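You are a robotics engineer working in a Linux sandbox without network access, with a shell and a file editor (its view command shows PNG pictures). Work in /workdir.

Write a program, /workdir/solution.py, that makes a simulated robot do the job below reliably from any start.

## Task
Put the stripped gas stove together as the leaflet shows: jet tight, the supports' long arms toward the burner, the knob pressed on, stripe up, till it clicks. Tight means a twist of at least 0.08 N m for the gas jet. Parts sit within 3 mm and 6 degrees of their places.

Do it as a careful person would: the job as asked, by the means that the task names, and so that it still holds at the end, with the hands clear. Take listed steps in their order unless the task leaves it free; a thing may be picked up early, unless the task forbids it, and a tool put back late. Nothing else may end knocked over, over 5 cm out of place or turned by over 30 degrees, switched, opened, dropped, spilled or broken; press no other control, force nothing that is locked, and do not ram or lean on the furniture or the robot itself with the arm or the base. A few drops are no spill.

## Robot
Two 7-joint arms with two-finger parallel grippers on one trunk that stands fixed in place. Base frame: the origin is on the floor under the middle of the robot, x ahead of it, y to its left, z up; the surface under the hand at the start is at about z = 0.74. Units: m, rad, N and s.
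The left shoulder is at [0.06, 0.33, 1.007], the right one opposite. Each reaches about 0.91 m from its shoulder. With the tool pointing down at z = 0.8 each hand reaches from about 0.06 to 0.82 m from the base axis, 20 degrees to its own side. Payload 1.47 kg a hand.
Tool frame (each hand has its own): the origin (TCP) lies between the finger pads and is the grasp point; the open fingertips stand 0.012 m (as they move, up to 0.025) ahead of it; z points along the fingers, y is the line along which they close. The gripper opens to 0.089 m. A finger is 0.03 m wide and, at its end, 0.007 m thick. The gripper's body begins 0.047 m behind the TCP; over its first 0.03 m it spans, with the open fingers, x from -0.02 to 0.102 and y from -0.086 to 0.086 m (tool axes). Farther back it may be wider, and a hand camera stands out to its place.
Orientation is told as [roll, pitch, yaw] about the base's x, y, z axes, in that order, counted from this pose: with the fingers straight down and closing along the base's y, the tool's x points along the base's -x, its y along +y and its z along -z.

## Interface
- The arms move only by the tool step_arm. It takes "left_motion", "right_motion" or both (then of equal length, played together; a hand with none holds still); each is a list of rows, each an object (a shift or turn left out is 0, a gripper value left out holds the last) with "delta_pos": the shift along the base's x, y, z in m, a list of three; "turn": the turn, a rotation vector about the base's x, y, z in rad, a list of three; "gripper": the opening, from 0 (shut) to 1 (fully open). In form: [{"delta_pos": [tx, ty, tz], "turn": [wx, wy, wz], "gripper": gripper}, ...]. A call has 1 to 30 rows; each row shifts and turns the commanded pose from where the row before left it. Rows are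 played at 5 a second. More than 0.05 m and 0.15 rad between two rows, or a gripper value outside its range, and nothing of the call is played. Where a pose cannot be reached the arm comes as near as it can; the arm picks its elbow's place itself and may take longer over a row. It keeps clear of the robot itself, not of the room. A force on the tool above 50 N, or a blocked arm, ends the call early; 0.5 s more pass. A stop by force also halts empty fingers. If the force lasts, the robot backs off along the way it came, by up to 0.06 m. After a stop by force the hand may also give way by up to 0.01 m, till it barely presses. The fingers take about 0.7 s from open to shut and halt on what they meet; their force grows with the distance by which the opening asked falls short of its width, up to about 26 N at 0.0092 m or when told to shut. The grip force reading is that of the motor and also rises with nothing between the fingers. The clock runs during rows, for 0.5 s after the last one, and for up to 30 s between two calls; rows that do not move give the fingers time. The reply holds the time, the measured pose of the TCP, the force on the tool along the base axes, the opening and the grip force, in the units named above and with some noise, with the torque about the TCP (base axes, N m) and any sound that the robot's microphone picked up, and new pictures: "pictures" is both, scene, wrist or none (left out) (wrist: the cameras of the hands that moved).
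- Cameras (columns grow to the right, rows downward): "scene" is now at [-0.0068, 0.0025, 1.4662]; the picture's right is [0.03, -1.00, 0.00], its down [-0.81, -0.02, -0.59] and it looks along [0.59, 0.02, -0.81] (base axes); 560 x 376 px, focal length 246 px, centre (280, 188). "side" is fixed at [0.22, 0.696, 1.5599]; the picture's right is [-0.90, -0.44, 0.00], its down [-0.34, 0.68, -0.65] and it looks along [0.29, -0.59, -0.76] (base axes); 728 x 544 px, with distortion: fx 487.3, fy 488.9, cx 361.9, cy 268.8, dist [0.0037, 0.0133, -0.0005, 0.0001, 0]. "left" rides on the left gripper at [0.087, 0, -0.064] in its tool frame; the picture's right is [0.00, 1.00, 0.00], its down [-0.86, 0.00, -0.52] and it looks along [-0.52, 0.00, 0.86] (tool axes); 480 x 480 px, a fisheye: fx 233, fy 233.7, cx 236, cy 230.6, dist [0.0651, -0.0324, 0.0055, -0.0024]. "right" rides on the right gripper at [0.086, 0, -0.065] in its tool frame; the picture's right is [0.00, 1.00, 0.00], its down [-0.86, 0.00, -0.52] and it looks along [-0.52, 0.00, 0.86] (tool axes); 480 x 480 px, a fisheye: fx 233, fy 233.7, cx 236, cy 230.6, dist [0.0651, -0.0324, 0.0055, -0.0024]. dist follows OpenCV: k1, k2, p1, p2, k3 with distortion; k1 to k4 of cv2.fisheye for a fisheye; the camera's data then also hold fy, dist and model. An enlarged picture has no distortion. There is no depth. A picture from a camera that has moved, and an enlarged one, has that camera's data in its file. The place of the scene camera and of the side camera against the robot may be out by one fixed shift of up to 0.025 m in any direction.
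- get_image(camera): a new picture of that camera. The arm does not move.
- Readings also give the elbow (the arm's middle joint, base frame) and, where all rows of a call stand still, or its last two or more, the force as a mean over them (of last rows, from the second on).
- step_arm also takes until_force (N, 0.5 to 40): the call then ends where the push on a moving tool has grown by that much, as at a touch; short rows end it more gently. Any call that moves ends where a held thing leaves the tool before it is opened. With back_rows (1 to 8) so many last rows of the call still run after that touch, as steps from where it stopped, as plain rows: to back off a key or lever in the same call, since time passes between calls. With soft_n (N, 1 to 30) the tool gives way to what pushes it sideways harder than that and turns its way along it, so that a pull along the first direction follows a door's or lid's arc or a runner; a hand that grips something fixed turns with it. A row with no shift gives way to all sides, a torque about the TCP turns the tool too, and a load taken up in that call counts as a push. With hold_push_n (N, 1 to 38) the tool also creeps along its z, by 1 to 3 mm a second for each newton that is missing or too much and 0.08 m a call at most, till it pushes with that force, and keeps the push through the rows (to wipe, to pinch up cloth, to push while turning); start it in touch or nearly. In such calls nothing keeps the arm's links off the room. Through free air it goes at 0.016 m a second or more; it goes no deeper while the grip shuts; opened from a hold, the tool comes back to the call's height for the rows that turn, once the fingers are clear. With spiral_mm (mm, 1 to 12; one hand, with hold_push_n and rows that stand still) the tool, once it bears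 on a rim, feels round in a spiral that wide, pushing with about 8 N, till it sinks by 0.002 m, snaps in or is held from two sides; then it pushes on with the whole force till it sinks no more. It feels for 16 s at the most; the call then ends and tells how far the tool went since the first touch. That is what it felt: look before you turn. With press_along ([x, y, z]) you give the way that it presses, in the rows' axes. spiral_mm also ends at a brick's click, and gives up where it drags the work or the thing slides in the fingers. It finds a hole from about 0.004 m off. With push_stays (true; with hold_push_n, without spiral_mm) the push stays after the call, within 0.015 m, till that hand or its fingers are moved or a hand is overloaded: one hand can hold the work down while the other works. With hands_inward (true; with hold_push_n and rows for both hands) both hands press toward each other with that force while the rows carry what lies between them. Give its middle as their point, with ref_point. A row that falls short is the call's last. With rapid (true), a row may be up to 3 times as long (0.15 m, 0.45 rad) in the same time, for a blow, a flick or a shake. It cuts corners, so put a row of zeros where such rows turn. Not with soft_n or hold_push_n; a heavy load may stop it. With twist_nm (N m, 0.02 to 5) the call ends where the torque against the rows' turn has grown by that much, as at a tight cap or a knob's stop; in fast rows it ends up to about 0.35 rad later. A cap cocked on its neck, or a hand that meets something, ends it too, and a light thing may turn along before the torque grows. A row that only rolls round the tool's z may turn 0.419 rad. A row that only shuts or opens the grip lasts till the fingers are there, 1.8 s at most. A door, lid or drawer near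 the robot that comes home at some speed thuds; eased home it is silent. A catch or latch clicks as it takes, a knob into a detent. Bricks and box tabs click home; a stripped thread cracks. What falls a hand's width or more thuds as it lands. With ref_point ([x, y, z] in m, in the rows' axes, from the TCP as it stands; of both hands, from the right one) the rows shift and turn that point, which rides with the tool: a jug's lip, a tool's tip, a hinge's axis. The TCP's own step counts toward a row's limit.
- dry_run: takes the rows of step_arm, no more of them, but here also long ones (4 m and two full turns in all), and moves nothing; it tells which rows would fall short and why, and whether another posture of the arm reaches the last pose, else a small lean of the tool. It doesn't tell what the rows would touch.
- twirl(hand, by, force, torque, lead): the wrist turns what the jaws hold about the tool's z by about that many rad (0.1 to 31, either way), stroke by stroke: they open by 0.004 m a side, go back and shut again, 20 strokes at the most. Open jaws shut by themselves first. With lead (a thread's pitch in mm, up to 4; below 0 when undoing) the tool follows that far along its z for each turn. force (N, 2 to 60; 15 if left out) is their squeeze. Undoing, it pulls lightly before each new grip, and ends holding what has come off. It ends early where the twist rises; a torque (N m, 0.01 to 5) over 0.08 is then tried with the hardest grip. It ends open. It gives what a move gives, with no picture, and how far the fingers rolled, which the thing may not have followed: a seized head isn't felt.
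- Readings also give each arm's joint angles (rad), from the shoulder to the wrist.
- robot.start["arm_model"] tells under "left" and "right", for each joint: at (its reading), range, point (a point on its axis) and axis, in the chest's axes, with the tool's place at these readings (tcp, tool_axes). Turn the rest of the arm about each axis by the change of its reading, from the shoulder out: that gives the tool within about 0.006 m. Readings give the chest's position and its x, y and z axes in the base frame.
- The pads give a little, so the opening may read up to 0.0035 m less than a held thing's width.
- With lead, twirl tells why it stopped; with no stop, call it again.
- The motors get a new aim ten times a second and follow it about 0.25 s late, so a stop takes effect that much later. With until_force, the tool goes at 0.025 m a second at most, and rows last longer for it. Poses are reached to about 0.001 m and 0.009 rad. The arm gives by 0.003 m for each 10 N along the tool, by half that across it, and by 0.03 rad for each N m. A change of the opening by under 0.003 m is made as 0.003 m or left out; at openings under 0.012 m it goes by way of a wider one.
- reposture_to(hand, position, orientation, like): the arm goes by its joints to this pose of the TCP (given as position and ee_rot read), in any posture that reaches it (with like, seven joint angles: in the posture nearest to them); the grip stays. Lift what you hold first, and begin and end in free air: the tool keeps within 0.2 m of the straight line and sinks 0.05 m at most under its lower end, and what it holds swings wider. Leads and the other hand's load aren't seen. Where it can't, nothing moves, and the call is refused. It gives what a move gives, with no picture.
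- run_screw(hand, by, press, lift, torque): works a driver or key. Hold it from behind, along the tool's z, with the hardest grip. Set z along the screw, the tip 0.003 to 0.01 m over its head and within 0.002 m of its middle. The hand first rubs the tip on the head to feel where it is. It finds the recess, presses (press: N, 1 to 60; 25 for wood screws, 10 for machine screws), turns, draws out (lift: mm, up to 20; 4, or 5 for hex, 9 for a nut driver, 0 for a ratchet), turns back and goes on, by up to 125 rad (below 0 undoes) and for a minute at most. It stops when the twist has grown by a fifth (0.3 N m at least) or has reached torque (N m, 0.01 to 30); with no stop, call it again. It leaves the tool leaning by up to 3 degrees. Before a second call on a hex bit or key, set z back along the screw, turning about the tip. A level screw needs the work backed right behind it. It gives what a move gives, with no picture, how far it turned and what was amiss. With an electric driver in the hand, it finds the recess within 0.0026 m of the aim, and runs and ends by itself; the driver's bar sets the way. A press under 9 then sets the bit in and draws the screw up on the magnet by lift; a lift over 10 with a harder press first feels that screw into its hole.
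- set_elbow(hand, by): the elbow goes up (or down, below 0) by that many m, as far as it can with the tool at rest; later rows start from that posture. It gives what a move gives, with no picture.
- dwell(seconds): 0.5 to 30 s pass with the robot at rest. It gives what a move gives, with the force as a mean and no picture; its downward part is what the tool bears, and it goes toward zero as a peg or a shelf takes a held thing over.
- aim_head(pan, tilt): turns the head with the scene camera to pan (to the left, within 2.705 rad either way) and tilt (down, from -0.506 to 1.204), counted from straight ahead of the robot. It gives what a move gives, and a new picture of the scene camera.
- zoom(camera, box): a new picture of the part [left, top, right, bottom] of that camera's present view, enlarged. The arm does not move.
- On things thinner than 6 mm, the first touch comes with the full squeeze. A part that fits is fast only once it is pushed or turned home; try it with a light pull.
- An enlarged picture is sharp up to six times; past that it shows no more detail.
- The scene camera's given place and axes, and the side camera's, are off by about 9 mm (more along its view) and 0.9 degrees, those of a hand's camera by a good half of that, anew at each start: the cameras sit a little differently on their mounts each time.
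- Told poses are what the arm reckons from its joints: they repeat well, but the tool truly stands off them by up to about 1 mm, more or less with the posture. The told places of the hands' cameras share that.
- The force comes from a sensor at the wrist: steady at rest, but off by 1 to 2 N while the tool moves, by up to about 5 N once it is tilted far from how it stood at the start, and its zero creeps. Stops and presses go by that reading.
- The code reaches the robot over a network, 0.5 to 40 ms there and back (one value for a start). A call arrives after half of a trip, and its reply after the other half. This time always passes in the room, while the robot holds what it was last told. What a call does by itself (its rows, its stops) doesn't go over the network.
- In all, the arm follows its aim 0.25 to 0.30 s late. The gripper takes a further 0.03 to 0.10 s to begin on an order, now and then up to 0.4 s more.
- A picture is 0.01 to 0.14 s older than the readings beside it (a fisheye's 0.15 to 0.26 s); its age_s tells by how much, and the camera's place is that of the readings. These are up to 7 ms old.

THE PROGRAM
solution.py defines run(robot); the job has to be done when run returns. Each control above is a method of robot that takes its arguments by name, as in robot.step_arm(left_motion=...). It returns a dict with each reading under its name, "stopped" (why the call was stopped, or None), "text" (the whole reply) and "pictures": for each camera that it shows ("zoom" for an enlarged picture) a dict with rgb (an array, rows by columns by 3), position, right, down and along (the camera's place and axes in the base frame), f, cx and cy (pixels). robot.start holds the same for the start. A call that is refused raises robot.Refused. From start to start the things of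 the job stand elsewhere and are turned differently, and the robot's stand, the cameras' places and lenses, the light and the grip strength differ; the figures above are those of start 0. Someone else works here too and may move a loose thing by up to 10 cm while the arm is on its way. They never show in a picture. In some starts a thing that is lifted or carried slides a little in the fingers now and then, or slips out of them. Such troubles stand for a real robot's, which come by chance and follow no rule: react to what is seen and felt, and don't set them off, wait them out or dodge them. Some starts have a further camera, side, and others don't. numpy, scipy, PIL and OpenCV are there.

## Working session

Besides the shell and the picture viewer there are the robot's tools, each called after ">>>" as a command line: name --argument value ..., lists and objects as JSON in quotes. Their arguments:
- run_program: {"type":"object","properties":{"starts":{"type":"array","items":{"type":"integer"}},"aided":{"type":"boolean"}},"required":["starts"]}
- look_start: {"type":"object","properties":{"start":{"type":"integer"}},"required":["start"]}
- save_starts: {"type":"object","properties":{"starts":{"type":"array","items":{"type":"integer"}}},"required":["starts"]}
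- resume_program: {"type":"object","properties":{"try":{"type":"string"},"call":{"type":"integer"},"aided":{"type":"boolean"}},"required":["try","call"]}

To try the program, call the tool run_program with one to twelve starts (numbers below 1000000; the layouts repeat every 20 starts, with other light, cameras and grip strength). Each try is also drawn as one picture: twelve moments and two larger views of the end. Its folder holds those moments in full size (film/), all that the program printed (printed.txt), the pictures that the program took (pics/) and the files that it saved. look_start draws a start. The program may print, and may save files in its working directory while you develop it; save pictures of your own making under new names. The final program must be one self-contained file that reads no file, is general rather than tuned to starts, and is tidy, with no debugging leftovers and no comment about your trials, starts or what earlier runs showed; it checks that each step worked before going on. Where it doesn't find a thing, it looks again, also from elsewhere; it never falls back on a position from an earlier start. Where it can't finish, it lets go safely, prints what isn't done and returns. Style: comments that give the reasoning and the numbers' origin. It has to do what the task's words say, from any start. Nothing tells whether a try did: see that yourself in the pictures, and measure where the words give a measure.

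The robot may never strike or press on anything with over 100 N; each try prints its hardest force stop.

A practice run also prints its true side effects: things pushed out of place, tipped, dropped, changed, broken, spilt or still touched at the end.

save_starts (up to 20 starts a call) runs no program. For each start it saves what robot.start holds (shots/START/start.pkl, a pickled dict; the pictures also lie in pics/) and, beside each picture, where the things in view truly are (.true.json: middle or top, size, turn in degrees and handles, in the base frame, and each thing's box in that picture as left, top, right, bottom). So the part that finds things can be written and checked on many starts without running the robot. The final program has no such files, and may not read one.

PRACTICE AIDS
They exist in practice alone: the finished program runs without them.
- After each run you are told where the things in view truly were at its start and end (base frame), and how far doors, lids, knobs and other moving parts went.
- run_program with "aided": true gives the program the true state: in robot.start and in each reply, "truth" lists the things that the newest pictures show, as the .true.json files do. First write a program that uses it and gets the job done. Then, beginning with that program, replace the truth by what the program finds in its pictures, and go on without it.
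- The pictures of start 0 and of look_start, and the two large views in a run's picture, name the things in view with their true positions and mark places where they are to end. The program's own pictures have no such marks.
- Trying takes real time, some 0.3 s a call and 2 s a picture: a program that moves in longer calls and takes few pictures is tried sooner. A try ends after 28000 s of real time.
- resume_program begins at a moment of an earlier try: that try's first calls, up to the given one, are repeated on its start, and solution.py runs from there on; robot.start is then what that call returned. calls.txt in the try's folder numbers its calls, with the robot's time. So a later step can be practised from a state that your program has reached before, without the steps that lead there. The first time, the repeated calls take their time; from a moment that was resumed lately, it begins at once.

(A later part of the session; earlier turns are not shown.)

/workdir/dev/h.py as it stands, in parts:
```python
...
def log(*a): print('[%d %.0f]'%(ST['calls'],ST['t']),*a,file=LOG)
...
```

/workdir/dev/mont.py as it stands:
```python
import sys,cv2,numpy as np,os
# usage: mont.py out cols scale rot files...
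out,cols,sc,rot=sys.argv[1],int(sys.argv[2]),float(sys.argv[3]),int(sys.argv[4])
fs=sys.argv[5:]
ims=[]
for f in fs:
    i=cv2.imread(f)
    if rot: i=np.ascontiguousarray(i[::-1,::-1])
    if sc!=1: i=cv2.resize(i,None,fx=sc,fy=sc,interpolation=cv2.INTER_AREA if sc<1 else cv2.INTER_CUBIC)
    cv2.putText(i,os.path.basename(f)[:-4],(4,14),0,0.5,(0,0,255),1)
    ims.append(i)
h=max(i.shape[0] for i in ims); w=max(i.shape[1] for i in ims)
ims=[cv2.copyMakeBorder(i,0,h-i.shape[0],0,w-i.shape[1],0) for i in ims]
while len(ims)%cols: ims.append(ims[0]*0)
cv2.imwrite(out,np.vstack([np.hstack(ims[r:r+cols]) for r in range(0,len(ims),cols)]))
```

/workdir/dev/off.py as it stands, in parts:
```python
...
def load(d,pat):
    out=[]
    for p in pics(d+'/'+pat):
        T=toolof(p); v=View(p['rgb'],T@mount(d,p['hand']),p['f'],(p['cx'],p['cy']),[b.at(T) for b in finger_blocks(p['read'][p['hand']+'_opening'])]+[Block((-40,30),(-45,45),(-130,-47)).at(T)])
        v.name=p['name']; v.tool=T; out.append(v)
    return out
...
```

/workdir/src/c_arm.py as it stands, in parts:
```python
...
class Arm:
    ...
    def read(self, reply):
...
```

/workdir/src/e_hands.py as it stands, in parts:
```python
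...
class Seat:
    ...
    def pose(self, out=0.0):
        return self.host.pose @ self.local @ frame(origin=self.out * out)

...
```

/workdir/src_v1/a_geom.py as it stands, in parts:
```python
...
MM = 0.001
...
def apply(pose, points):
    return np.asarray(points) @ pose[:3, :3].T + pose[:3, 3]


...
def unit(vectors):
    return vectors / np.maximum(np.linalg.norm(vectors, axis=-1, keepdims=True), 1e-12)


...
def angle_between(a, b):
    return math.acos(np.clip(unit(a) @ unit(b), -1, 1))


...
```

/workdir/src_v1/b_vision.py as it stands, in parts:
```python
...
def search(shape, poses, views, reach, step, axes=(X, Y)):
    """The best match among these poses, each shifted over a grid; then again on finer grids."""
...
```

```bash
cd /workdir; cat > dev/sum.sh <<'EOF'
#!/bin/bash
# compact per-attempt summary
grep -h "=====\|TROUBLE\|  held\|  bias\|seated\|result\|left the tool\|heard\|found\|grip 0.0 ->" $1/log.txt | sed -e 's/\[(.left.*//' -e 's/ F \[.*//' -e 's/the commanded pose.*//' | cut -c1-150
EOF
chmod +x dev/sum.sh; dev/sum.sh runs/022_start126
```

```text
[72 70] ===== jet
[86 90]   grip 0.0 -> 15.6
[88 91]   bias jet 0.76 [-0.02 -0.01 -0.02] rot [-0.    0.28  0.  ] at [ 0.41  0.   28.34] open 15.6
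[97 100]   held jet 0.82 [-0.18 -0.    0.17] rot [ 0.01 -0.05 -0.  ] at [ 0.41  0.   28.34] open 15.6
[100 104]   seated jet (0.2 -0.2 4.0 | 0.2 0.1 45.1)
[113 227]   result jet (0.2 -0.8 -0.1 | -0.0 -0.0 45.0)
[113 227] ===== igniter
[123 239]   grip 0.0 -> 11.5
[125 240]   bias igniter 0.71 [ 0.08 -0.15 -0.12] rot [-0.   -0.24 -0.  ] at [-0.07  0.   55.71] open 11.5
[134 249]   held igniter 0.81 [ 0.39 -0.12  0.88] rot [-0.01  0.19  0.  ] at [-0.07  0.   55.71] open 11.5
[137 256]   seated igniter (0.4 0.1 0.0 | 0.1 -0.0 30.0)
[141 259]   result igniter (0.1 -0.4 -0.0 | 0.0 0.0 30.0)
[141 259] ===== drip pan
[158 276]   grip 0.0 -> 49.9
[160 277]   bias drip pan 0.80 [-0.26  0.07 -0.06] rot [ 0.04 -0.23 -0.09] at [ 0.04  0.   26.85] open 49.9
[162 280] step_arm {} | stopped in row 5 (left hand): the held thing left the tool; 
[162 280] !!! TROUBLE Lost('the drip pan slipped from the fingers') 
[184 297] found drip pan (583.6 557.8 740.5 | -0.0 -0.0 -79.6) 0.8803579644229275
[184 297] ===== drip pan
[201 318]   grip 0.0 -> 49.9
[203 318]   bias drip pan 0.81 [-0.6  -0.    0.21] rot [ 0.01 -0.13  0.11] at [ 0.24  0.   26.46] open 49.9
[208 325]   held drip pan 0.83 [0.01 0.   0.02] rot [0.   0.21 0.05] at [ 0.24  0.   26.46] open 49.9
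[212 336]   seated drip pan (-0.3 0.0 0.8 | 0.0 0.0 -0.1)
[217 339]   result drip pan (-0.4 -0.2 0.8 | 0.0 -0.0 -0.2)
[217 339] ===== cup
[232 364]   grip 0.0 -> 54.4
[234 365]   bias cup 0.93 [ 0.2   0.12 -0.24] rot [ 0.1  -0.11  0.04] at [-12.47   0.    58.04] open 54.4
[243 374]   held cup 0.92 [ 0.04  0.03 -0.08] rot [-0.05 -0.06 -0.02] at [-12.47   0.    58.04] open 54.4
[247 387]   seated cup (-0.1 0.4 -0.5 | 0.0 -0.2 90.1)
[251 390]   result cup (-0.2 0.3 -0.1 | 0.0 -0.0 91.6)
[251 390] ===== crown
[266 412]   grip 0.0 -> 58.0
[268 414]   bias crown 0.67 [-0.44  0.    0.24] rot [ 0.    0.28 -0.  ] at [ 0.38  0.   27.54] open 58.0
[277 424]   held crown 0.65 [-0.06 -0.01  0.49] rot [ 0.03 -0.09 -0.  ] at [ 0.38  0.   27.54] open 57.6
[280 429]   seated crown (0.5 0.2 0.9 | 0.1 0.0 -60.3)
[284 432]   result crown (0.5 0.6 0.2 | 0.0 0.0 -61.8)
[284 432] ===== cap
[295 449]   grip 0.0 -> 58.0
[297 450]   bias cap 0.97 [-0.49  0.01  0.39] rot [-0.02  0.21 -0.  ] at [-1.42  0.   27.68] open 58.0
[299 453] step_arm {} | stopped in row 6 (left hand): the held thing left the tool; 
[299 453] !!! TROUBLE Lost('the cap slipped from the fingers') 
[325 481] found cap (499.9 -262.9 739.9 | -0.0 -0.0 0.7) 0.8127807881150927
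[325 481] ===== cap
[341 508]   grip 0.0 -> 58.8
[343 509]   bias cap 0.89 [ 0.07 -0.   -0.05] rot [-0.02  0.25 -0.  ] at [-0.78  0.   28.1 ] open 58.8
[352 520]   held cap 0.82 [-0.07 -0.03  0.02] rot [ 0.01 -0.19  0.  ] at [-0.78  0.   28.1 ] open 58.8
[355 526]   seated cap (-0.0 0.1 -0.1 | -0.3 0.1 74.8)
[359 529]   result cap (0.4 0.5 -0.0 | -0.0 -0.0 76.1)
[359 529] ===== support
[369 547]   grip 0.0 -> 4.0
[371 548]   bias support 0.84 [ 0.05  0.02 -0.34] rot [-0.03  0.06  0.12] at [10.61  0.06 50.1 ] open 4.0
[382 562]   held support 0.87 [-0.21 -0.05  0.22] rot [ 0.02  0.42 -0.09] at [10.61  0.06 50.1 ] open 4.0
[385 568]   seated support (0.0 0.1 0.8 | 0.1 0.0 -0.1)
[389 571]   result support (1.7 0.5 0.1 | 0.0 -0.0 -0.5)
[389 571] ===== support
[404 596]   grip 0.0 -> 4.0
[406 597]   bias support 0.81 [ 0.08  0.18 -0.07] rot [-0.09  0.05 -0.06] at [ 0.18 -0.13 52.34] open 4.0
[416 607]   held support 0.81 [-0.1   0.04 -0.11] rot [0.08 0.09 0.12] at [ 0.18 -0.13 52.34] open 4.0
[419 614]   seated support (-0.6 0.0 1.4 | 0.0 0.2 -0.1)
[423 617]   result support (0.9 0.6 0.1 | 0.0 -0.0 -0.2)
[423 617] ===== support
[438 642]   grip 0.0 -> 4.0
[440 643]   bias support 0.98 [ 0.15  0.17 -0.41] rot [-0.08 -0.56 -0.14] at [-0.03  0.08 52.7 ] open 4.0
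[451 659]   held support 0.67 [-0.21 -0.34  0.07] rot [0.05 0.53 0.2 ] at [-0.03  0.08 52.7 ] open 4.0
[455 667]   seated support (0.0 0.3 0.9 | 0.0 -0.2 -0.1)
[459 670]   result support (0.4 0.1 -0.0 | -0.0 0.0 0.1)
[459 670] ===== support
[474 692]   grip 0.0 -> 4.0
[476 693]   bias support 0.89 [-0.15  0.22  0.09] rot [ 0.06 -0.13  0.11] at [ 0.14 -0.02 52.68] open 4.0
[486 704]   held support 0.86 [ 0.13 -0.12 -0.31] rot [-0.09  0.31 -0.05] at [ 0.14 -0.02 52.68] open 4.0
[489 710]   seated support (-0.6 -0.1 1.9 | 0.1 -0.0 -0.2)
[493 713]   result support (1.4 0.2 0.2 | 0.0 -0.0 -0.5)
[493 713] ===== support
[503 727]   grip 0.0 -> 78.0
[505 728]   bias support 0.79 [ 0.14 -0.09 -0.1 ] rot [-0.07 -0.54  0.08] at [-13.75   7.14  52.26] open 78.0
[515 739]   held support 0.81 [-2.01  0.04  5.96] rot [-0.19  0.52  0.14] at [-13.75   7.14  52.26] open 78.0
[518 745]   seated support (-0.2 0.6 0.8 | 0.1 0.2 -0.1)
[522 749]   result support (0.3 0.3 -0.1 | -0.0 0.0 -0.5)
[522 749] ===== cover
[533 760] !!! TROUBLE Lost('the cover has moved') 
[561 789] found cover (483.4 27.6 740.1 | -0.0 -0.0 90.6) 0.9279759831206743
[561 789] ===== cover
[573 805]   grip 0.0 -> 55.9
[575 806]   bias cover 0.82 [-0.36 -0.   -0.05] rot [-0.11 -0.18  0.13] at [ 0.33 -0.23 34.69] open 55.9
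[576 807] step_arm {} | stopped in row 3 (left hand): the held thing left the tool; 
[576 807] !!! TROUBLE Lost('the cover slipped from the fingers') 
[599 828] found cover (484.7 25.7 740.1 | -0.0 -0.0 90.7) 0.9498644806444645
[599 828] ===== cover
[611 843]   grip 0.0 -> 55.9
[613 844]   bias cover 0.90 [-0.32 -0.    0.09] rot [-0.01 -0.21  0.03] at [ 0.31  0.   34.44] open 55.9
[623 852]   held cover 0.72 [ 2.93 -0.   -3.35] rot [-0.02  5.78 -0.02] at [ 0.31  0.   34.44] open 55.9
[688 929] !!! TROUBLE Lost("the cover doesn't go in") 
[719 960] found cover (484.3 30.1 740.2 | -0.0 -0.0 90.4) 0.9332303156455358
[719 960] ===== cover
[731 975]   grip 0.0 -> 55.9
[733 976]   bias cover 0.80 [-0.21  0.   -0.23] rot [ 0.05 -0.13 -0.  ] at [-0.1  -0.12 34.03] open 55.9
[743 985]   held cover 0.88 [ 7.67 -0.    2.75] rot [-0.02  0.55 -0.02] at [-0.1  -0.12 34.03] open 55.9
[808 1071] !!! TROUBLE Lost("the cover doesn't go in") 
[839 1103] found cover (483.4 36.8 740.2 | -0.0 -0.0 89.9) 0.7991616148501635
[839 1103] ===== cover
[851 1118]   grip 0.0 -> 55.9
[853 1119]   bias cover 0.65 [-0.15 -0.   -0.1 ] rot [-0.08  0.16  0.12] at [ 0.83  0.06 34.24] open 55.9
[863 1128]   held cover 0.68 [ 0.19 -0.   -0.76] rot [ 0.1   0.63 -0.18] at [ 0.83  0.06 34.24] open 55.9
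[866 1133]   seated cover (0.6 0.5 1.2 | 0.2 0.1 -179.9)
[871 1136]   result cover (0.0 1.1 0.2 | -0.0 0.0 179.4)
[871 1136] ===== knob
[886 1160]   grip 0.0 -> 9.6
[888 1161]   bias knob 0.80 [-0.25 -0.02  0.06] rot [ 0.04  0.81 -0.08] at [34.57  0.03 16.72] open 9.6
[898 1170]   held knob 0.81 [-0.02  0.02  0.02] rot [-0.04 -0.04  0.06] at [34.57  0.03 16.72] open 9.6
[901 1176]   seated knob (-0.1 -1.2 -0.5 | -0.1 0.0 -0.1)
```

```bash
cd /workdir; for s in 124 125 128; do echo "#### $s"; dev/sum.sh runs/022_start$s | grep -v "bias\|grip 0.0" | awk '/===== support/{p=1} p||/TROUBLE|left the/'; done
```

```text
#### 124
[279 431] ===== support
[301 459]   held support 0.91 [-3.64 -0.33 10.57] rot [-0.02  0.11  0.11] at [ 0.22 -0.1  52.24] open 4.0
[324 496]   seated support (1.1 -0.3 -4.6 | 0.1 -0.1 -0.2)
[328 499]   result support (-1.4 0.2 0.0 | -0.0 0.0 0.0)
[328 499] ===== support
[355 534]   held support 0.79 [-0.12 -0.08 -0.3 ] rot [-0.09 -0.27 -0.14] at [-0.23  0.19 53.15] open 4.0
[359 542]   seated support (-0.3 -0.0 0.1 | 0.2 0.2 -0.1)
[363 545]   result support (-0.3 -0.5 0.1 | -0.0 -0.0 -0.1)
[363 545] ===== support
[380 572] step_arm {} | stopped in row 3 (right hand): the held thing left the tool; 
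[380 572] !!! TROUBLE Lost('the support slipped from the fingers') 
[431 627] found support (769.5 -220.8 818.2 | -0.0 -0.0 -110.8) 0.0
[431 627] ===== support
[453 654]   held support 0.58 [-0.87 -0.12  0.48] rot [-0.03 -1.56  0.03] at [-13.89   7.26  52.94] open 78.0
[518 736] !!! TROUBLE Lost("the support doesn't go in") 
[579 801] found support (812.6 -236.0 769.9 | 0.1 -0.4 -109.8) 0.0
[579 801] ===== support
[594 823] !!! TROUBLE Lost("the right hand didn't get there: None") 
#### 125
[317 481] ===== support
[340 513]   held support 0.70 [-0.33  0.28 -0.1 ] rot [0.03 0.51 0.08] at [ 5.08 -0.13 52.15] open 3.9
[405 613] !!! TROUBLE Lost("the support doesn't go in") 
[446 660] found support (563.3 -162.0 752.0 | -0.3 -0.4 -106.3) 0.0
[446 660] ===== support
[473 701]   held support 0.94 [-0.07 -0.01 -0.04] rot [-0.03  0.41  0.02] at [ 5.03 -0.01 51.95] open 3.9
[476 707]   seated support (-0.6 -0.0 1.2 | -0.1 0.1 0.2)
[480 710]   result support (1.5 0.3 -0.1 | -0.0 0.0 0.1)
[480 710] ===== support
[509 750]   held support 0.74 [-0.    0.03  0.1 ] rot [ 0.18 -0.03 -0.37] at [-9.58  0.06 51.09] open 3.9
[512 756]   seated support (0.4 0.1 1.1 | 0.1 -0.0 0.1)
[516 760]   result support (-0.7 -0.1 -0.1 | 0.0 -0.0 -0.4)
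[516 760] ===== support
[538 783]   held support 0.88 [-0.09 -0.11 -0.05] rot [-0.03  0.09  0.1 ] at [ 0.2   0.11 53.19] open 3.9
[541 790]   seated support (-0.5 0.4 0.5 | 0.1 0.0 -0.1)
[545 793]   result support (0.7 0.1 0.1 | -0.0 -0.0 0.1)
[545 793] ===== support
[567 817]   held support 1.00 [-0.15 -0.41 -0.01] rot [0.15 0.1  0.  ] at [ 0.47  0.1  52.61] open 3.9
[570 823]   seated support (0.1 0.2 1.7 | 0.2 0.2 0.3)
[574 826]   result support (1.6 0.1 -0.2 | -0.0 0.0 -0.1)
[574 826] ===== cover
[602 861]   held cover 0.82 [-0.95 -0.36  0.35] rot [-0.02 -0.06  0.03] at [-0.36  0.03 37.99] open 14.0
[606 868]   seated cover (-0.2 -0.9 0.0 | -0.2 0.4 179.9)
[611 871]   result cover (0.4 0.1 0.1 | 0.0 -0.0 -179.9)
[611 871] ===== knob
[625 886] step_arm {} | stopped in row 7 (left hand): the held thing left the tool; 
[625 886] !!! TROUBLE Lost('the knob slipped from the fingers') 
[626 888] dwell {} | heard: thud, thud
#### 128
[278 430] ===== support
[300 456]   held support 0.88 [2.52 0.13 4.13] rot [-0.04  0.12 -0.1 ] at [ 0.14  0.08 52.64] open 4.0
[365 552] !!! TROUBLE Lost("the support doesn't go in") 
[410 604] found support (524.5 -211.3 755.2 | 0.0 -0.2 -99.4) 0.0
[410 604] ===== support
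[432 632]   held support 0.81 [1.45 0.1  4.59] rot [-0.06 -0.23 -0.08] at [-0.38 -0.01 51.91] open 4.0
[480 707]   seated support (-1.9 -0.7 2.1 | -0.0 0.1 -0.2)
[484 710]   result support (0.3 -0.6 0.2 | 0.0 -0.0 -0.5)
[484 710] ===== support
[508 741]   held support 0.89 [-0.03  0.31  0.07] rot [-0.06  0.31  0.07] at [-4.69 -0.02 51.6 ] open 4.0
[511 748]   seated support (0.7 0.1 1.0 | 0.2 0.0 -0.2)
[515 752]   result support (0.3 0.3 -0.1 | 0.0 -0.0 -0.2)
[515 752] ===== support
[537 775]   held support 0.83 [ 3.81  0.01 -3.25] rot [ 0.02  2.92 -0.05] at [ 0.35  0.09 52.1 ] open 4.0
[602 857] !!! TROUBLE Lost("the support doesn't go in") 
[647 905] found support (564.5 -217.5 765.8 | 0.4 0.2 -99.6) 0.0
[647 905] ===== support
[660 922] step_arm {} | stopped in row 3 (right hand): the held thing left the tool; 
[660 922] !!! TROUBLE Lost('the support slipped from the fingers') 
[698 961] found support (562.8 -224.7 818.2 | 0.1 -0.2 -99.6) 0.0
[698 961] ===== support
[720 986]   held support 0.83 [ 3.45  0.01 -3.05] rot [ 0.04  2.58 -0.01] at [ 0.27 -0.01 52.72] open 4.0
[785 1065] !!! TROUBLE Lost("the support doesn't go in") 
[831 1118] found support (603.3 -223.5 751.8 | 0.1 -0.0 -99.4) 0.0
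[831 1118] ===== support
[844 1135] step_arm {} | stopped in row 3 (right hand): the held thing left the tool; 
[844 1135] !!! TROUBLE Lost('the support slipped from the fingers') 
[882 1174] found support (602.4 -229.4 818.5 | 0.1 -0.2 -99.6) 0.0
[882 1174] ===== support
[904 1199]   held support 0.74 [-0.47  0.38 -0.05] rot [ 0.01  0.48 -0.02] at [-0.29  0.19 52.44] open 4.0
[908 1207]   seated support (0.0 0.1 1.0 | 0.1 0.0 -0.3)
[912 1210]   result support (-0.2 -0.5 0.2 | -0.0 -0.0 -0.2)
```

```bash
cd /workdir; show(){ grep -v "step_arm" runs/022_start$1/log.txt | awk -v a=$2 -v b=$3 '{n=substr($1,2)+0} n>=a&&n<=b' | sed -e 's/ M \[.*//' | cut -c1-170; echo; }; show 128 286 306; show 128 524 542; show 124 288 328 | grep -v press; show 125 326 346
```

```text
[287 441]  fit 066_SUPPORT 0.88 (524.5 -210.9 748.6 | 0.0 -0.0 -99.4) d [0.16 0.03 0.58] T [0.524, -0.204, 0.775] y-99.0 t0 z0.748
[287 441]  fit 067_SUPPORT 0.92 (524.5 -211.1 748.7 | 0.0 -0.0 -99.5) d [ 0.03 -0.24  0.12] T [0.524, -0.204, 0.775] y-99.0 t0 z0.748
[288 442]   grip 0.0 -> 4.0 F [-0.4 -0.2 -0.1]
[290 443]  fit 068_SUPPORT 0.78 (524.6 -211.1 748.9 | 0.1 -0.0 -99.5) d [-0.16 -0.14  0.34] T [0.525, -0.204, 0.775] y-100.0 t0 z0.748
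[290 443]   bias support 0.78 [-0.18 -0.1  -0.34] rot [0.05 0.02 0.07] at [ 0.14  0.08 52.64] open 4.0
[291 444]   vantage drip pan [40.  0. 50.]
[294 452] travel right [467.7 230.7 936.4] q [ 0.93  0.95  0.03  0.71 -0.02  1.48  1.8 ] err 0.3
[296 452]  fit 069_PAN 0.91 (486.9 162.7 793.7 | 0.0 0.1 -90.2) d [-0.87  0.47 -0.15] T [0.486, 0.162, 0.807] y-90.0 t0 z0.793
[299 456] travel right [423.  227.4 886.7] q [ 0.96  0.77  0.04  1.17 -0.03  1.21  1.8 ] err 0.4
[300 456]  fit 070_SUPPORT 0.62 (422.8 227.4 834.0 | 0.2 -0.0 134.5) d [-0.09 -0.03 -0.08] T [0.427, 0.222, 0.855] y135.0 t2 z0.827
[300 456]  fit 071_SUPPORT 0.88 (424.5 225.7 830.2 | -0.0 0.0 134.5) d [ 0.1  -0.15 -0.06] T [0.427, 0.222, 0.855] y135.0 t2 z0.827
[300 456]   held support 0.88 [2.52 0.13 4.13] rot [-0.04  0.12 -0.1 ] at [ 0.14  0.08 52.64] open 4.0
[303 460]   press True (4,) short [ 0.47 -0.88 17.74] F [-0.2 -0.1 -0.7]
[304 464]   press True (7,) short [-0.23 -0.18  7.64] F [-0.5 -0.5  0.5]

[524 763]  fit 094_SUPPORT 0.86 (563.9 -217.3 748.7 | 0.0 -0.0 -99.4) d [-0.17  0.13  0.52] T [0.564, -0.21, 0.775] y-99.0 t0 z0.748
[524 763]  fit 095_SUPPORT 0.94 (563.8 -217.4 748.7 | 0.0 -0.0 -99.4) d [-0.1  -0.05 -0.03] T [0.564, -0.21, 0.775] y-99.0 t0 z0.748
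[525 764]   grip 0.0 -> 4.0 F [-0.7  0.   0. ]
[527 765]  fit 096_SUPPORT 0.83 (563.9 -217.3 748.8 | 0.1 -0.0 -99.7) d [-0.13  0.02  0.12] T [0.564, -0.21, 0.775] y-100.0 t0 z0.748
[527 765]   bias support 0.83 [-0.04 -0.1  -0.13] rot [0.04 0.06 0.08] at [ 0.35  0.09 52.1 ] open 4.0
[528 766]   vantage drip pan [80.  0. 50.]
[531 772] travel right [502.2  99.5 935.5] q [ 0.68  0.53  0.12  1.41 -0.06  1.2   0.03] err 0.4
[533 772]  fit 097_PAN 0.88 (487.4 163.3 793.7 | 0.1 0.0 -90.6) d [ 0.03  0.09 -0.16] T [0.486, 0.163, 0.807] y-91.0 t0 z0.793
[536 775] travel right [422.1  99.4 885.6] q [ 0.73  0.39  0.15  1.78 -0.07  0.98  0.14] err 0.2
[537 775]  fit 098_SUPPORT 0.65 (422.2 99.9 833.6 | -0.1 0.2 -135.6) d [-0.11  0.22  0.14] T [0.426, 0.104, 0.86] y-136.0 t0 z0.833
[537 775]  fit 099_SUPPORT 0.83 (426.3 103.7 836.6 | 3.4 1.6 -135.5) d [-0.07  0.12 -0.03] T [0.426, 0.104, 0.86] y-136.0 t0 z0.833
[537 775]   held support 0.83 [ 3.81  0.01 -3.25] rot [ 0.02  2.92 -0.05] at [ 0.35  0.09 52.1 ] open 4.0
[540 779]   press True (4,) short [ 0.48  0.24 20.28] F [-0.4  0.   0.1]
[541 780]   press True (7,) short [ 0.78  0.74 20.28] F [-0.5 -0.1  0.4]

[288 447]  fit 067_SUPPORT 0.90 (733.3 -206.6 748.7 | -0.0 -0.0 -110.7) d [ 0.03 -0.04  0.43] T [0.735, -0.201, 0.775] y-111.0 t0 z0.748
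[288 447]  fit 068_SUPPORT 0.92 (733.3 -206.7 748.6 | -0.0 0.0 -110.8) d [-0.04 -0.13 -0.02] T [0.735, -0.201, 0.775] y-111.0 t0 z0.748
[289 448]   grip 0.0 -> 4.0 F [-0.2  0.1  0.5]
[291 449]  fit 069_SUPPORT 0.91 (733.4 -206.6 748.7 | 0.0 0.2 -110.9) d [ 0.25 -0.03  0.04] T [0.736, -0.201, 0.775] y-111.0 t0 z0.748
[291 449]   bias support 0.91 [-0.01  0.25 -0.05] rot [-0.02  0.11  0.11] at [ 0.22 -0.1  52.24] open 4.0
[292 450]   vantage drip pan [ 0. 40. 50.]
[295 456] travel right [543.1 103.  935.7] q [ 0.65  0.67  0.13  1.19 -0.09  1.28 -0.09] err 0.3
[297 456]  fit 070_PAN 0.94 (602.2 132.8 793.3 | 0.0 -0.0 -175.5) d [-0.11  0.1  -0.31] T [0.603, 0.132, 0.807] y-175.0 t0 z0.793
[300 459] travel right [542.8  63.7 885.3] q [ 0.59  0.6   0.13  1.45 -0.09  1.1  -0.13] err 0.5
[301 459]  fit 071_SUPPORT 0.74 (543.0 63.7 832.7 | -0.5 -0.4 -130.6) d [ 0.09 -0.02 -0.37] T [0.547, 0.068, 0.856] y-131.0 t0 z0.829
[301 459]  fit 072_SUPPORT 0.91 (540.6 61.1 822.5 | 0.1 -0.3 -130.7) d [ 0.1   0.24 -0.04] T [0.547, 0.068, 0.856] y-131.0 t0 z0.829
[301 459]   held support 0.91 [-3.64 -0.33 10.57] rot [-0.02  0.11  0.11] at [ 0.22 -0.1  52.24] open 4.0
[324 496]   seated support (1.1 -0.3 -4.6 | 0.1 -0.1 -0.2)
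[325 497]   grip 17.8 -> 18.0 F [-0.3  0.2  0.4]
[328 499]  fit 073_SUPPORT 0.80 (544.4 64.6 795.3 | 0.0 -0.0 -130.4) d [ 0.02 -0.08  0.02] T [0.549, 0.07, 0.823] y-130.0 t0 z0.796
[328 499]   result support (-1.4 0.2 0.0 | -0.0 0.0 0.0)
[328 499] ===== support

[327 498]  fit 067_SUPPORT 0.85 (564.1 -161.9 748.6 | 0.0 -0.0 -106.3) d [-0.02  0.63  0.53] T [0.566, -0.155, 0.775] y-106.0 t0 z0.748
[327 498]  fit 068_SUPPORT 0.90 (564.0 -161.7 748.7 | 0.0 -0.0 -106.3) d [-0.09  0.23  0.09] T [0.566, -0.155, 0.775] y-106.0 t0 z0.748
[328 499]   grip 0.0 -> 3.9 F [-0.4  0.7  0.4]
[330 500]  fit 069_SUPPORT 0.77 (563.9 -161.4 748.2 | 0.3 0.2 -106.3) d [ 0.1   0.4  -0.38] T [0.566, -0.156, 0.775] y-107.0 t0 z0.748
[330 500]   bias support 0.77 [ 0.28 -0.08  0.3 ] rot [-0.1   0.31 -0.05] at [ 5.08 -0.13 52.15] open 3.9
[331 502]   vantage drip pan [ 40. -40.  50.]
[334 509] travel left [463.7 232.2 935.3] q [ 0.17 -0.03  0.12  2.14 -0.09  1.18 -0.45] err 0.4
[336 509]  fit 070_PAN 0.86 (485.2 211.9 792.8 | -0.0 0.1 -89.8) d [-0.37 -0.28 -0.27] T [0.485, 0.212, 0.807] y-90.0 t0 z0.793
[339 513] travel left [423.2 272.8 885.1] q [ 0.13 -0.12  0.07  2.4  -0.1   1.01 -0.51] err 0.5
[340 513]  fit 071_SUPPORT 0.70 (420.6 275.4 832.6 | -1.0 0.3 135.2) d [ 0.14 -0.48 -0.28] T [0.425, 0.271, 0.858] y135.0 t2 z0.829
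[340 513]   held support 0.70 [-0.33  0.28 -0.1 ] rot [0.03 0.51 0.08] at [ 5.08 -0.13 52.15] open 3.9
[343 518]   press True (4,) short [ 0.42 -0.51  8.52] F [ 0.3  0.2 -0.1]
[344 520]   press True (7,) short [ 0.62 -0.61  8.52] F [0.4 0.  0.3]
```

```bash
cd /workdir; r=runs/022_start; python3 dev/mont.py view/m.png 4 1 0 ${r}128/o_068_SUPPORT_0.jpg ${r}128/o_071_SUPPORT_0.jpg ${r}128/o_096_SUPPORT_0.jpg ${r}128/o_098_SUPPORT_0.jpg ${r}124/o_069_SUPPORT_0.jpg ${r}124/o_072_SUPPORT_0.jpg ${r}125/o_069_SUPPORT_0.jpg ${r}125/o_071_SUPPORT_0.jpg
```

```text
(no output)
```

View /workdir/view/m.png

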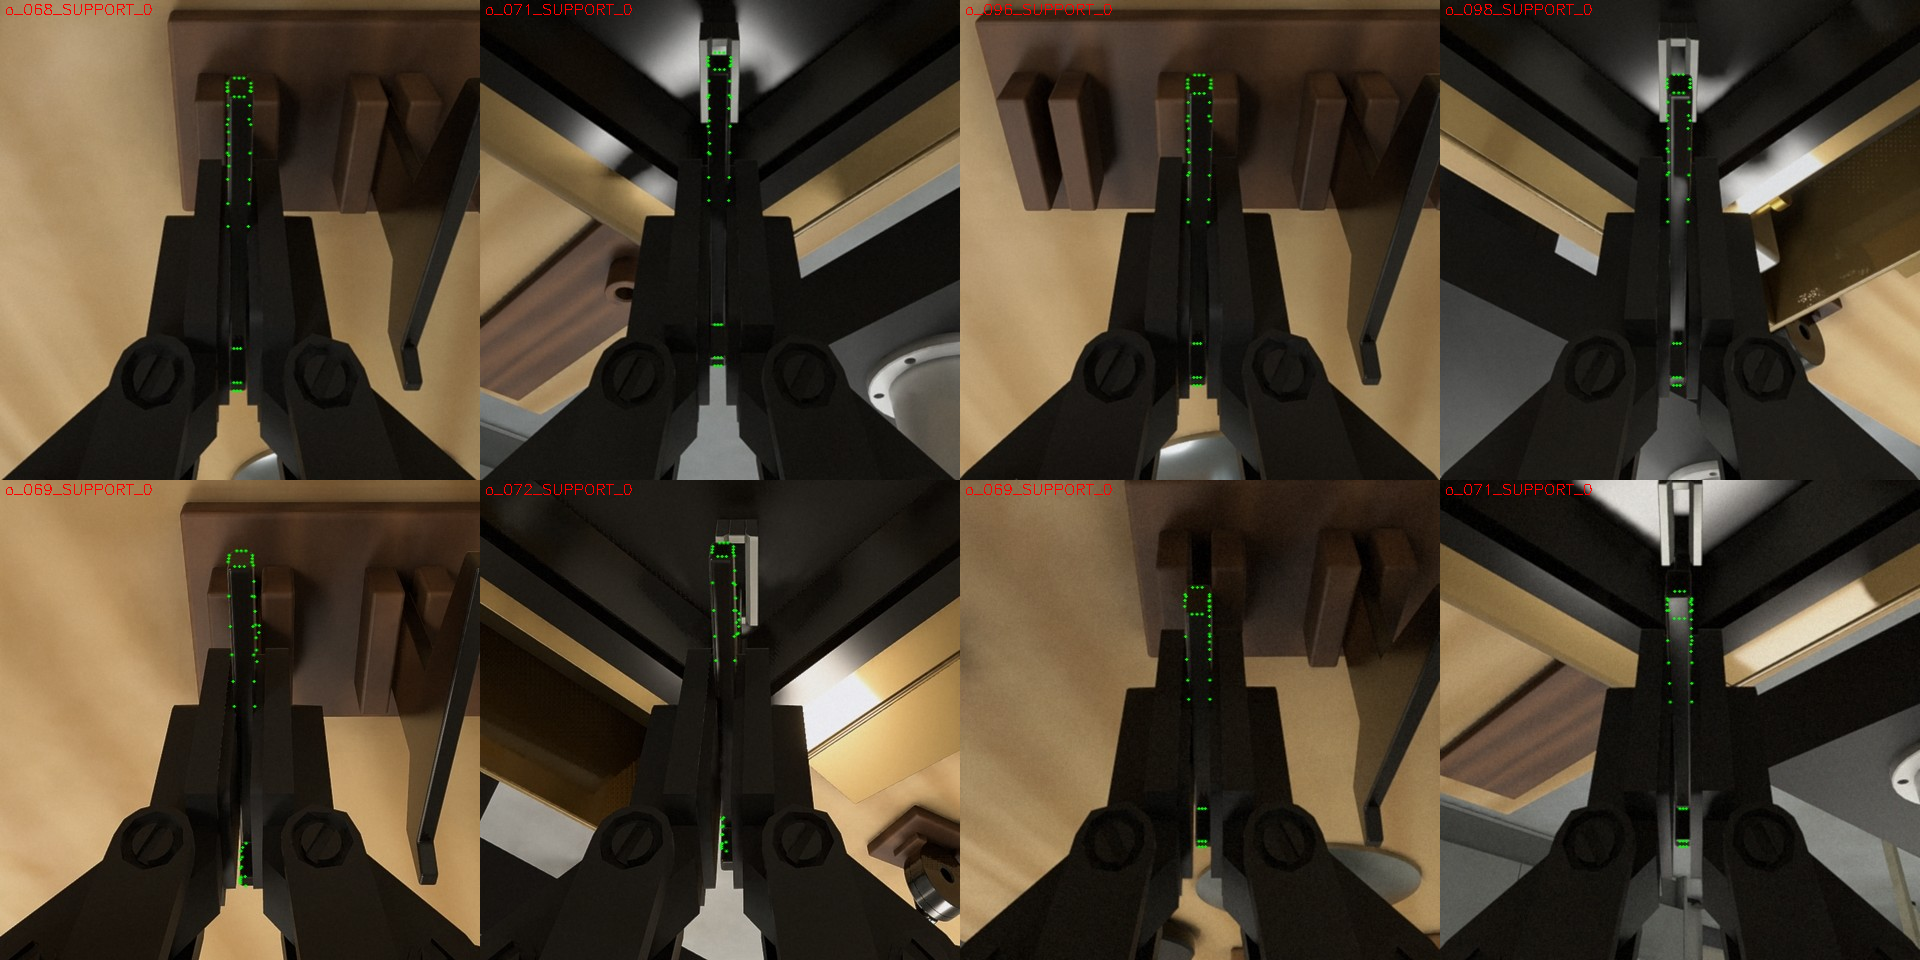

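```bash
cd /workdir; cat > dev/t17.py <<'EOF'
exec(open('/workdir/dev/off.py').read())
import re,sys
C={'JET':(0,0,9),'IGNITER':(0,0,32.5),'PAN':(0,0,13.5),'CUP':(0,0,25.5),'CROWN':(0,0,8),'CAP':(0,0,8.5),'SUPPORT':(-7,0,27.3),'COVER':(0,0,13),'KNOB':(0,-13.5,0)}
for d in sorted(glob.glob(sys.argv[1])):
    L=open(d+'/log.txt').read().split('\n'); out=[]; ref=None; n=0
    for i,l in enumerate(L):
        m=re.search(r'  (bias|held) ',l)
        if not m: continue
        j=i-1
        while ' fit ' in L[j-1] and L[j-1].split(']')[0]==L[j].split(']')[0]: j-=1
        tag=L[j].split(' fit ')[1].split()[0]
        k,pose,p,spread,a,kk,vs,tr=pickle.load(open(d+'/f_%s.pkl'%tag,'rb'))
        if not tr: continue
        c=apply(pose,np.array(C[k])*MM); t=min(tr,key=lambda t:np.linalg.norm(t['centre']-c)); e=(t['centre']-c)*1e3
        if m.group(1)=='bias': ref=e; continue
        n+=1; e=e-ref*[0,0,1]; ax=a[0]; x=unit(ax[:,0]*[1,1,0]); y=np.cross(x,Z)
        if abs(e[2])>1.8 or t['tilt'] not in(0,1,90) or np.hypot(*e[:2])>2.5: out.append('%s x%.1f y%.1f z%.1f t%d lean%.0f | est %s'%(tag,e@x,e@y,e[2],t['tilt'],np.degrees(angle_between(ax[:,2],-Z)),re.search(r'\d\.\d\d \[.*?\] rot \[.*?\]',l).group(0)))
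    print(d[-3:],n,'looks'); [print('    ',o) for o in out]
EOF
OMP_NUM_THREADS=1 python3 dev/t17.py 'runs/022*'; for s in 127 129 140 141; do echo "#### $s"; dev/sum.sh runs/022_start$s | grep "TROUBLE\|left the\|heard\|found"|head -8; done
```

```text
124 9 looks
     040_PAN x-0.8 y0.2 z-9.7 t0 lean0 | est 0.78 [0.15 0.1  9.39] rot [-0.01  0.28 -0.01]
     071_SUPPORT x-1.2 y0.4 z-3.4 t0 lean0 | est 0.91 [-3.64 -0.33 10.57] rot [-0.02  0.11  0.11]
     098_SUPPORT x-1.3 y-0.0 z-2.5 t4 lean20 | est 0.58 [-0.87 -0.12  0.48] rot [-0.03 -1.56  0.03]
125 12 looks
     041_PAN x-0.0 y0.1 z-7.3 t0 lean0 | est 0.70 [-0.17  0.05  6.62] rot [ 0.    0.02 -0.22]
     071_SUPPORT x-0.3 y0.2 z-1.3 t2 lean10 | est 0.70 [-0.33  0.28 -0.1 ] rot [0.03 0.51 0.08]
126 15 looks
     108_SUPPORT x0.3 y0.3 z-6.1 t1 lean20 | est 0.81 [-2.01  0.04  5.96] rot [-0.19  0.52  0.14]
127 12 looks
128 12 looks
     070_SUPPORT x-0.3 y0.9 z-5.5 t2 lean0 | est 0.88 [2.52 0.13 4.13] rot [-0.04  0.12 -0.1 ]
     083_SUPPORT x-0.1 y0.6 z-5.8 t1 lean0 | est 0.81 [1.45 0.1  4.59] rot [-0.06 -0.23 -0.08]
129 10 looks
     069_SUPPORT x-5.4 y-0.4 z1.0 t0 lean0 | est 0.84 [-0.15  0.2   0.03] rot [ 0.08  0.13 -0.13]
     101_SUPPORT x-4.9 y-0.2 z5.2 t11 lean0 | est 0.74 [ 0.88 -0.05  0.13] rot [-0.04  0.14 -0.14]
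140 12 looks
     040_PAN x-0.1 y0.3 z-8.0 t0 lean0 | est 0.69 [-0.13  0.1   7.01] rot [ 0.08  0.17 -0.29]
141 13 looks
     110_COVER x-0.2 y0.5 z-3.5 t0 lean0 | est 0.85 [ 0.31 -0.02  3.29] rot [0.08 0.05 0.01]
     118_KNOB x-2.2 y0.3 z1.0 t91 lean1 | est 0.65 [ 0.35  0.01 -0.48] rot [ 0.   -1.21  0.19]
#### 127
#### 129
[430 642] !!! TROUBLE Lost("the support doesn't go in") 
[471 685] found support (519.7 143.8 810.4 | -0.4 0.2 -135.1) 0.0
[491 715] !!! TROUBLE Lost("the right hand didn't get there: stopped in row 2 (right hand): the force on the tool passed its limit at 50 N (the readin
[536 767] found support (671.1 -173.6 745.2 | -0.2 0.2 -97.9) 0.0
[623 873] !!! TROUBLE Lost("the support doesn't go in") 
[668 924] found support (671.4 -176.4 768.5 | 0.3 0.2 -97.8) 0.0
[755 1062] !!! TROUBLE Lost("the support doesn't go in") 
[800 1116] found support (709.5 -179.1 762.0 | -0.5 -0.0 -98.3) 0.0
#### 140
[260 411] !!! TROUBLE Lost('the cap has moved') 
[289 444] found cap (626.6 -441.4 740.0 | 0.0 -0.0 2.4) 0.9233450679711892
[523 732] step_arm {} | heard: snap
#### 141
[183 303] !!! TROUBLE Lost('the fingers met something on their way down to the drip pan') 
[207 324] found drip pan (525.7 569.7 740.5 | 0.0 -0.0 -90.2) 0.7236961987283494
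[589 807] step_arm {} | heard: snap
```

```bash
cd /workdir; for s in 140 124 125 127 128 129 141; do grep -h "bias drip\|held drip" runs/022_start$s/log.txt | cut -c1-130; done; awk '/===== drip pan/{p=1} /===== cup/{p=0} p' runs/022_start140/log.txt | grep -v " fit " | cut -c1-150
cat > solution.py <<'EOF'
import numpy as np
def run(robot):
    f=open('log.txt','w',buffering=1)
    def look(tag,r):
        T=[t for t in robot.get_image(camera='left')['truth'] if t['name']=='drip pan'][0]
        print(tag,'t %.1f'%r['time'],'hang %.1f'%((r['left_position'][2]-T['foot_top_z'][0])*1e3),'tilt',T['tilt'],'yaw',T['yaw'],'open',r['left_opening'],'gf',r['left_gripper_force'],'F',r['left_wrist_force'],r['stopped'],file=f)
    look('0',robot.start)
    for dz in(0.018,0.034,0.018): pass
    look('lift',robot.step_arm(left_motion=[{'delta_pos':[0,0,d]} for d in(0.018,0.034,0.018)]))
    for i in range(4): look('dwell',robot.dwell(seconds=1.5))
    look('up',robot.step_arm(left_motion=[{'delta_pos':[0,0,d]} for d in(0.018,0.034,0.018)]))
    for k in range(2):
      for s in(-1,1):
        look('y',robot.step_arm(left_motion=[{'delta_pos':[0,s*d,0]} for d in(0.01,0.025,0.04,0.04,0.025,0.01)]))
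      for s in(-1,1):
        look('turn',robot.step_arm(left_motion=[{'turn':[0,0,s*d]} for d in(0.03,0.08,0.13,0.13,0.08,0.03)]))
      for s in(-1,1):
        look('z',robot.step_arm(left_motion=[{'delta_pos':[0,0,s*d]} for d in(0.018,0.034,0.018)]))
EOF
```

```text
[167 280]   bias drip pan 0.76 [-0.13  0.03 -0.03] rot [-0.03 -0.26  0.04] at [-0.62  0.   26.72] open 50.3
[172 287]   held drip pan 0.69 [-0.13  0.1   7.01] rot [ 0.08  0.17 -0.29] at [-0.62  0.   26.72] open 50.0
[165 276]   bias drip pan 0.78 [-0.57  0.03  0.21] rot [ 0.06  0.06 -0.01] at [-0.03  0.   26.52] open 50.0
[170 282]   held drip pan 0.78 [0.15 0.1  9.39] rot [-0.01  0.28 -0.01] at [-0.03  0.   26.52] open 50.0
[214 353]   bias drip pan 0.76 [-0.28 -0.01  0.19] rot [-0.06 -0.2  -0.1 ] at [ 0.27  0.   26.57] open 50.3
[220 362]   held drip pan 0.70 [-0.17  0.05  6.62] rot [ 0.    0.02 -0.22] at [ 0.27  0.   26.57] open 49.9
[170 273]   bias drip pan 0.85 [-0.42  0.09  0.23] rot [-0.09 -0.11 -0.04] at [ 0.03  0.   26.75] open 50.4
[176 280]   held drip pan 0.78 [-0.06 -0.01  0.06] rot [ 0.04 -0.03  0.04] at [ 0.03  0.   26.75] open 50.4
[165 278]   bias drip pan 0.85 [-0.1   0.02 -0.04] rot [-0.04 -0.   -0.01] at [ 0.12  0.   26.66] open 52.0
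[170 284]   held drip pan 0.79 [-0.11 -0.02  0.07] rot [ 0.01 -0.01  0.01] at [ 0.12  0.   26.66] open 52.0
[159 295]   bias drip pan 0.84 [-0.18  0.03  0.02] rot [-0.01 -0.27 -0.01] at [ 0.01  0.   27.04] open 50.2
[165 307]   held drip pan 0.74 [ 0.12  0.01 -0.15] rot [ 0.04  0.07 -0.14] at [ 0.01  0.   27.04] open 50.2
[227 348]   bias drip pan 0.81 [-0.4   0.06  0.14] rot [-0.08 -0.04 -0.  ] at [-0.51  0.   26.92] open 50.0
[233 356]   held drip pan 0.76 [-0.03 -0.04  0.04] rot [ 0.05 -0.02 -0.01] at [-0.51  0.   26.92] open 50.0
[148 262] ===== drip pan
[148 262]   vantage stove [0. 0. 0.]
[151 265] travel left [517.4  85.8 878.6] q [ 0.28  0.27  0.22  1.98 -0.07  0.9  -1.99] err 0.6
[154 266]   grip 63.2 -> 63.6 F [ 0.1 -0.1 -0.1]
[157 272] travel left [604.8 432.8 836.1] q [-0.05  0.43 -0.15  1.86  0.08  0.85 -1.25] err 0.4
[161 276]   press False (6, 0.004) short [ 0.25 -0.67  0.09] F [-0.1 -0.2 -0.6] M [0.03 0.01 0.  ]
[165 279]   grip 0.0 -> 50.3 F [-0.2 -0.2 -0.3]
[167 280]   bias drip pan 0.76 [-0.13  0.03 -0.03] rot [-0.03 -0.26  0.04] at [-0.62  0.   26.72] open 50.3
[171 287] travel left [516.5  85.4 878.7] q [ 0.26  0.26  0.25  1.99 -0.09  0.9  -1.97] err 0.8
[172 287]   held drip pan 0.69 [-0.13  0.1   7.01] rot [ 0.08  0.17 -0.29] at [-0.62  0.   26.72] open 50.0
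[176 298] step_arm {'until_force': 4} | stopped in row 10 (left hand): the force on the tool changed by as much as was asked; the commanded pose now l
[176 298]   press True (4,) short [0.09 0.2  5.77] F [ 0.1 -0.5 -2.4] M [ 0.05  0.02 -0.02]
[176 298]   seated drip pan (-0.1 -0.2 0.8 | -0.0 0.1 -0.0)
[177 299]   grip 63.2 -> 62.9 F [ 0.  -0.4 -0.3]
[181 302]   result drip pan (-0.3 -0.3 0.2 | -0.0 -0.0 -0.0)
```

>>> resume_program --try "022_start140" --call 167 --aided true

```text
start 140: the program ran to its end; ended at 310 s after 37 calls; force stops 0; side effects: ws pan is still touched; picture: runs/023_start140/film.png
truly, at the start (base frame, m): stripped gas stove middle [0.498, 0.086, 0.779], turned -174.0 degrees; spark igniter middle [0.364, 0.331, 0.78], turned -95.0 degrees; drip pan middle [0.605, 0.433, 0.754], turned -88.0 degrees; burner cup middle [0.735, -0.249, 0.766], turned 24.0 degrees; burner crown middle [0.375, 0.466, 0.756], turned -95.0 degrees; burner cap middle [0.566, -0.394, 0.748], turned -78.0 degrees; canister bay cover middle [0.543, -0.129, 0.753], turned -90.0 degrees; pan support middle [0.463, -0.253, 0.775], turned -82.0 degrees; pan support middle [0.503, -0.248, 0.775], turned -82.0 degrees; pan support middle [0.542, -0.242, 0.775], turned -82.0 degrees; pan support middle [0.582, -0.237, 0.775], turned -82.0 degrees; gas jet middle [0.368, 0.381, 0.757], turned -95.0 degrees; gas knob middle [0.387, -0.246, 0.768], turned -70.0 degrees; knob rest middle [0.393, -0.244, 0.746], turned -70.0 degrees; support rack middle [0.523, -0.252, 0.751], turned -82.0 degrees; burner parts board middle [0.37, 0.406, 0.753], turned -95.0 degrees
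truly, at the end (base frame, m): stripped gas stove middle [0.496, 0.089, 0.779], turned -175.0 degrees; spark igniter middle [0.477, 0.082, 0.794], turned -119.0 degrees; drip pan middle [0.604, 0.433, 0.886], turned -88.0 degrees; burner cup middle [0.735, -0.249, 0.766], turned 24.0 degrees; burner crown middle [0.375, 0.466, 0.756], turned -95.0 degrees; burner cap middle [0.566, -0.394, 0.748], turned -78.0 degrees; canister bay cover middle [0.543, -0.129, 0.753], turned -90.0 degrees; pan support middle [0.463, -0.253, 0.775], turned -82.0 degrees; pan support middle [0.503, -0.248, 0.775], turned -82.0 degrees; pan support middle [0.542, -0.242, 0.775], turned -82.0 degrees; pan support middle [0.582, -0.237, 0.775], turned -82.0 degrees; gas jet middle [0.518, 0.085, 0.779], turned -44.0 degrees; gas knob middle [0.387, -0.246, 0.768], turned -70.0 degrees; burner parts board middle [0.37, 0.406, 0.753], turned -95.0 degrees; leaflet middle [0.849, 0.122, 0.873], turned -94.0 degrees; upper baking plate middle [0.42, -0.707, 0.766], turned -90.0 degrees
```

```bash
cd /workdir; cat runs/023_start140/log.txt
```

```text
0 t 280.0 hang 26.7 tilt 0 yaw -88.0 open 0.0503 gf 27.9 F [-0.7, -0.2, -0.2] None
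lift t 281.2 hang 27.5 tilt 0 yaw -88.0 open 0.0503 gf 27.8 F [0.1, -0.5, -3.0] None
dwell t 283.2 hang 27.3 tilt 0 yaw -88.0 open 0.0503 gf 27.6 F [0.3, -0.4, -2.7] None
dwell t 285.2 hang 27.3 tilt 0 yaw -88.0 open 0.0503 gf 28.0 F [0.2, -0.4, -2.7] None
dwell t 287.2 hang 27.3 tilt 0 yaw -88.0 open 0.0503 gf 27.6 F [0.3, -0.5, -2.8] None
dwell t 289.2 hang 27.3 tilt 0 yaw -88.0 open 0.0503 gf 27.8 F [0.2, -0.4, -2.7] None
up t 290.4 hang 34.3 tilt 0 yaw -88.0 open 0.05 gf 28.0 F [0.2, -0.2, -3.2] None
y t 292.2 hang 34.4 tilt 0 yaw -88.0 open 0.05 gf 27.2 F [0.0, -0.1, -2.9] None
y t 294.0 hang 33.8 tilt 0 yaw -88.0 open 0.05 gf 28.0 F [0.3, -0.3, -2.6] None
turn t 295.7 hang 33.6 tilt 0 yaw -115.0 open 0.05 gf 27.5 F [-0.1, -0.3, -2.8] None
turn t 297.5 hang 34.3 tilt 0 yaw -88.0 open 0.05 gf 28.2 F [0.1, -0.5, -2.4] None
z t 298.7 hang 34.5 tilt 0 yaw -88.0 open 0.05 gf 28.5 F [0.1, -0.3, -2.8] None
z t 299.9 hang 33.8 tilt 0 yaw -88.0 open 0.05 gf 28.6 F [0.2, -0.3, -2.9] None
y t 301.7 hang 33.7 tilt 0 yaw -88.0 open 0.05 gf 28.0 F [0.0, -0.2, -2.9] None
y t 303.6 hang 34.2 tilt 0 yaw -88.0 open 0.05 gf 28.0 F [0.0, -0.1, -2.7] None
turn t 305.4 hang 33.5 tilt 0 yaw -115.0 open 0.05 gf 27.4 F [-0.3, -0.5, -2.9] None
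turn t 307.1 hang 34.4 tilt 0 yaw -88.0 open 0.05 gf 27.8 F [0.0, -0.4, -2.8] None
z t 308.3 hang 34.5 tilt 0 yaw -88.0 open 0.05 gf 27.6 F [0.2, -0.6, -2.7] None
z t 309.5 hang 34.3 tilt 0 yaw -88.0 open 0.05 gf 27.4 F [0.1, -0.2, -2.8] None
```

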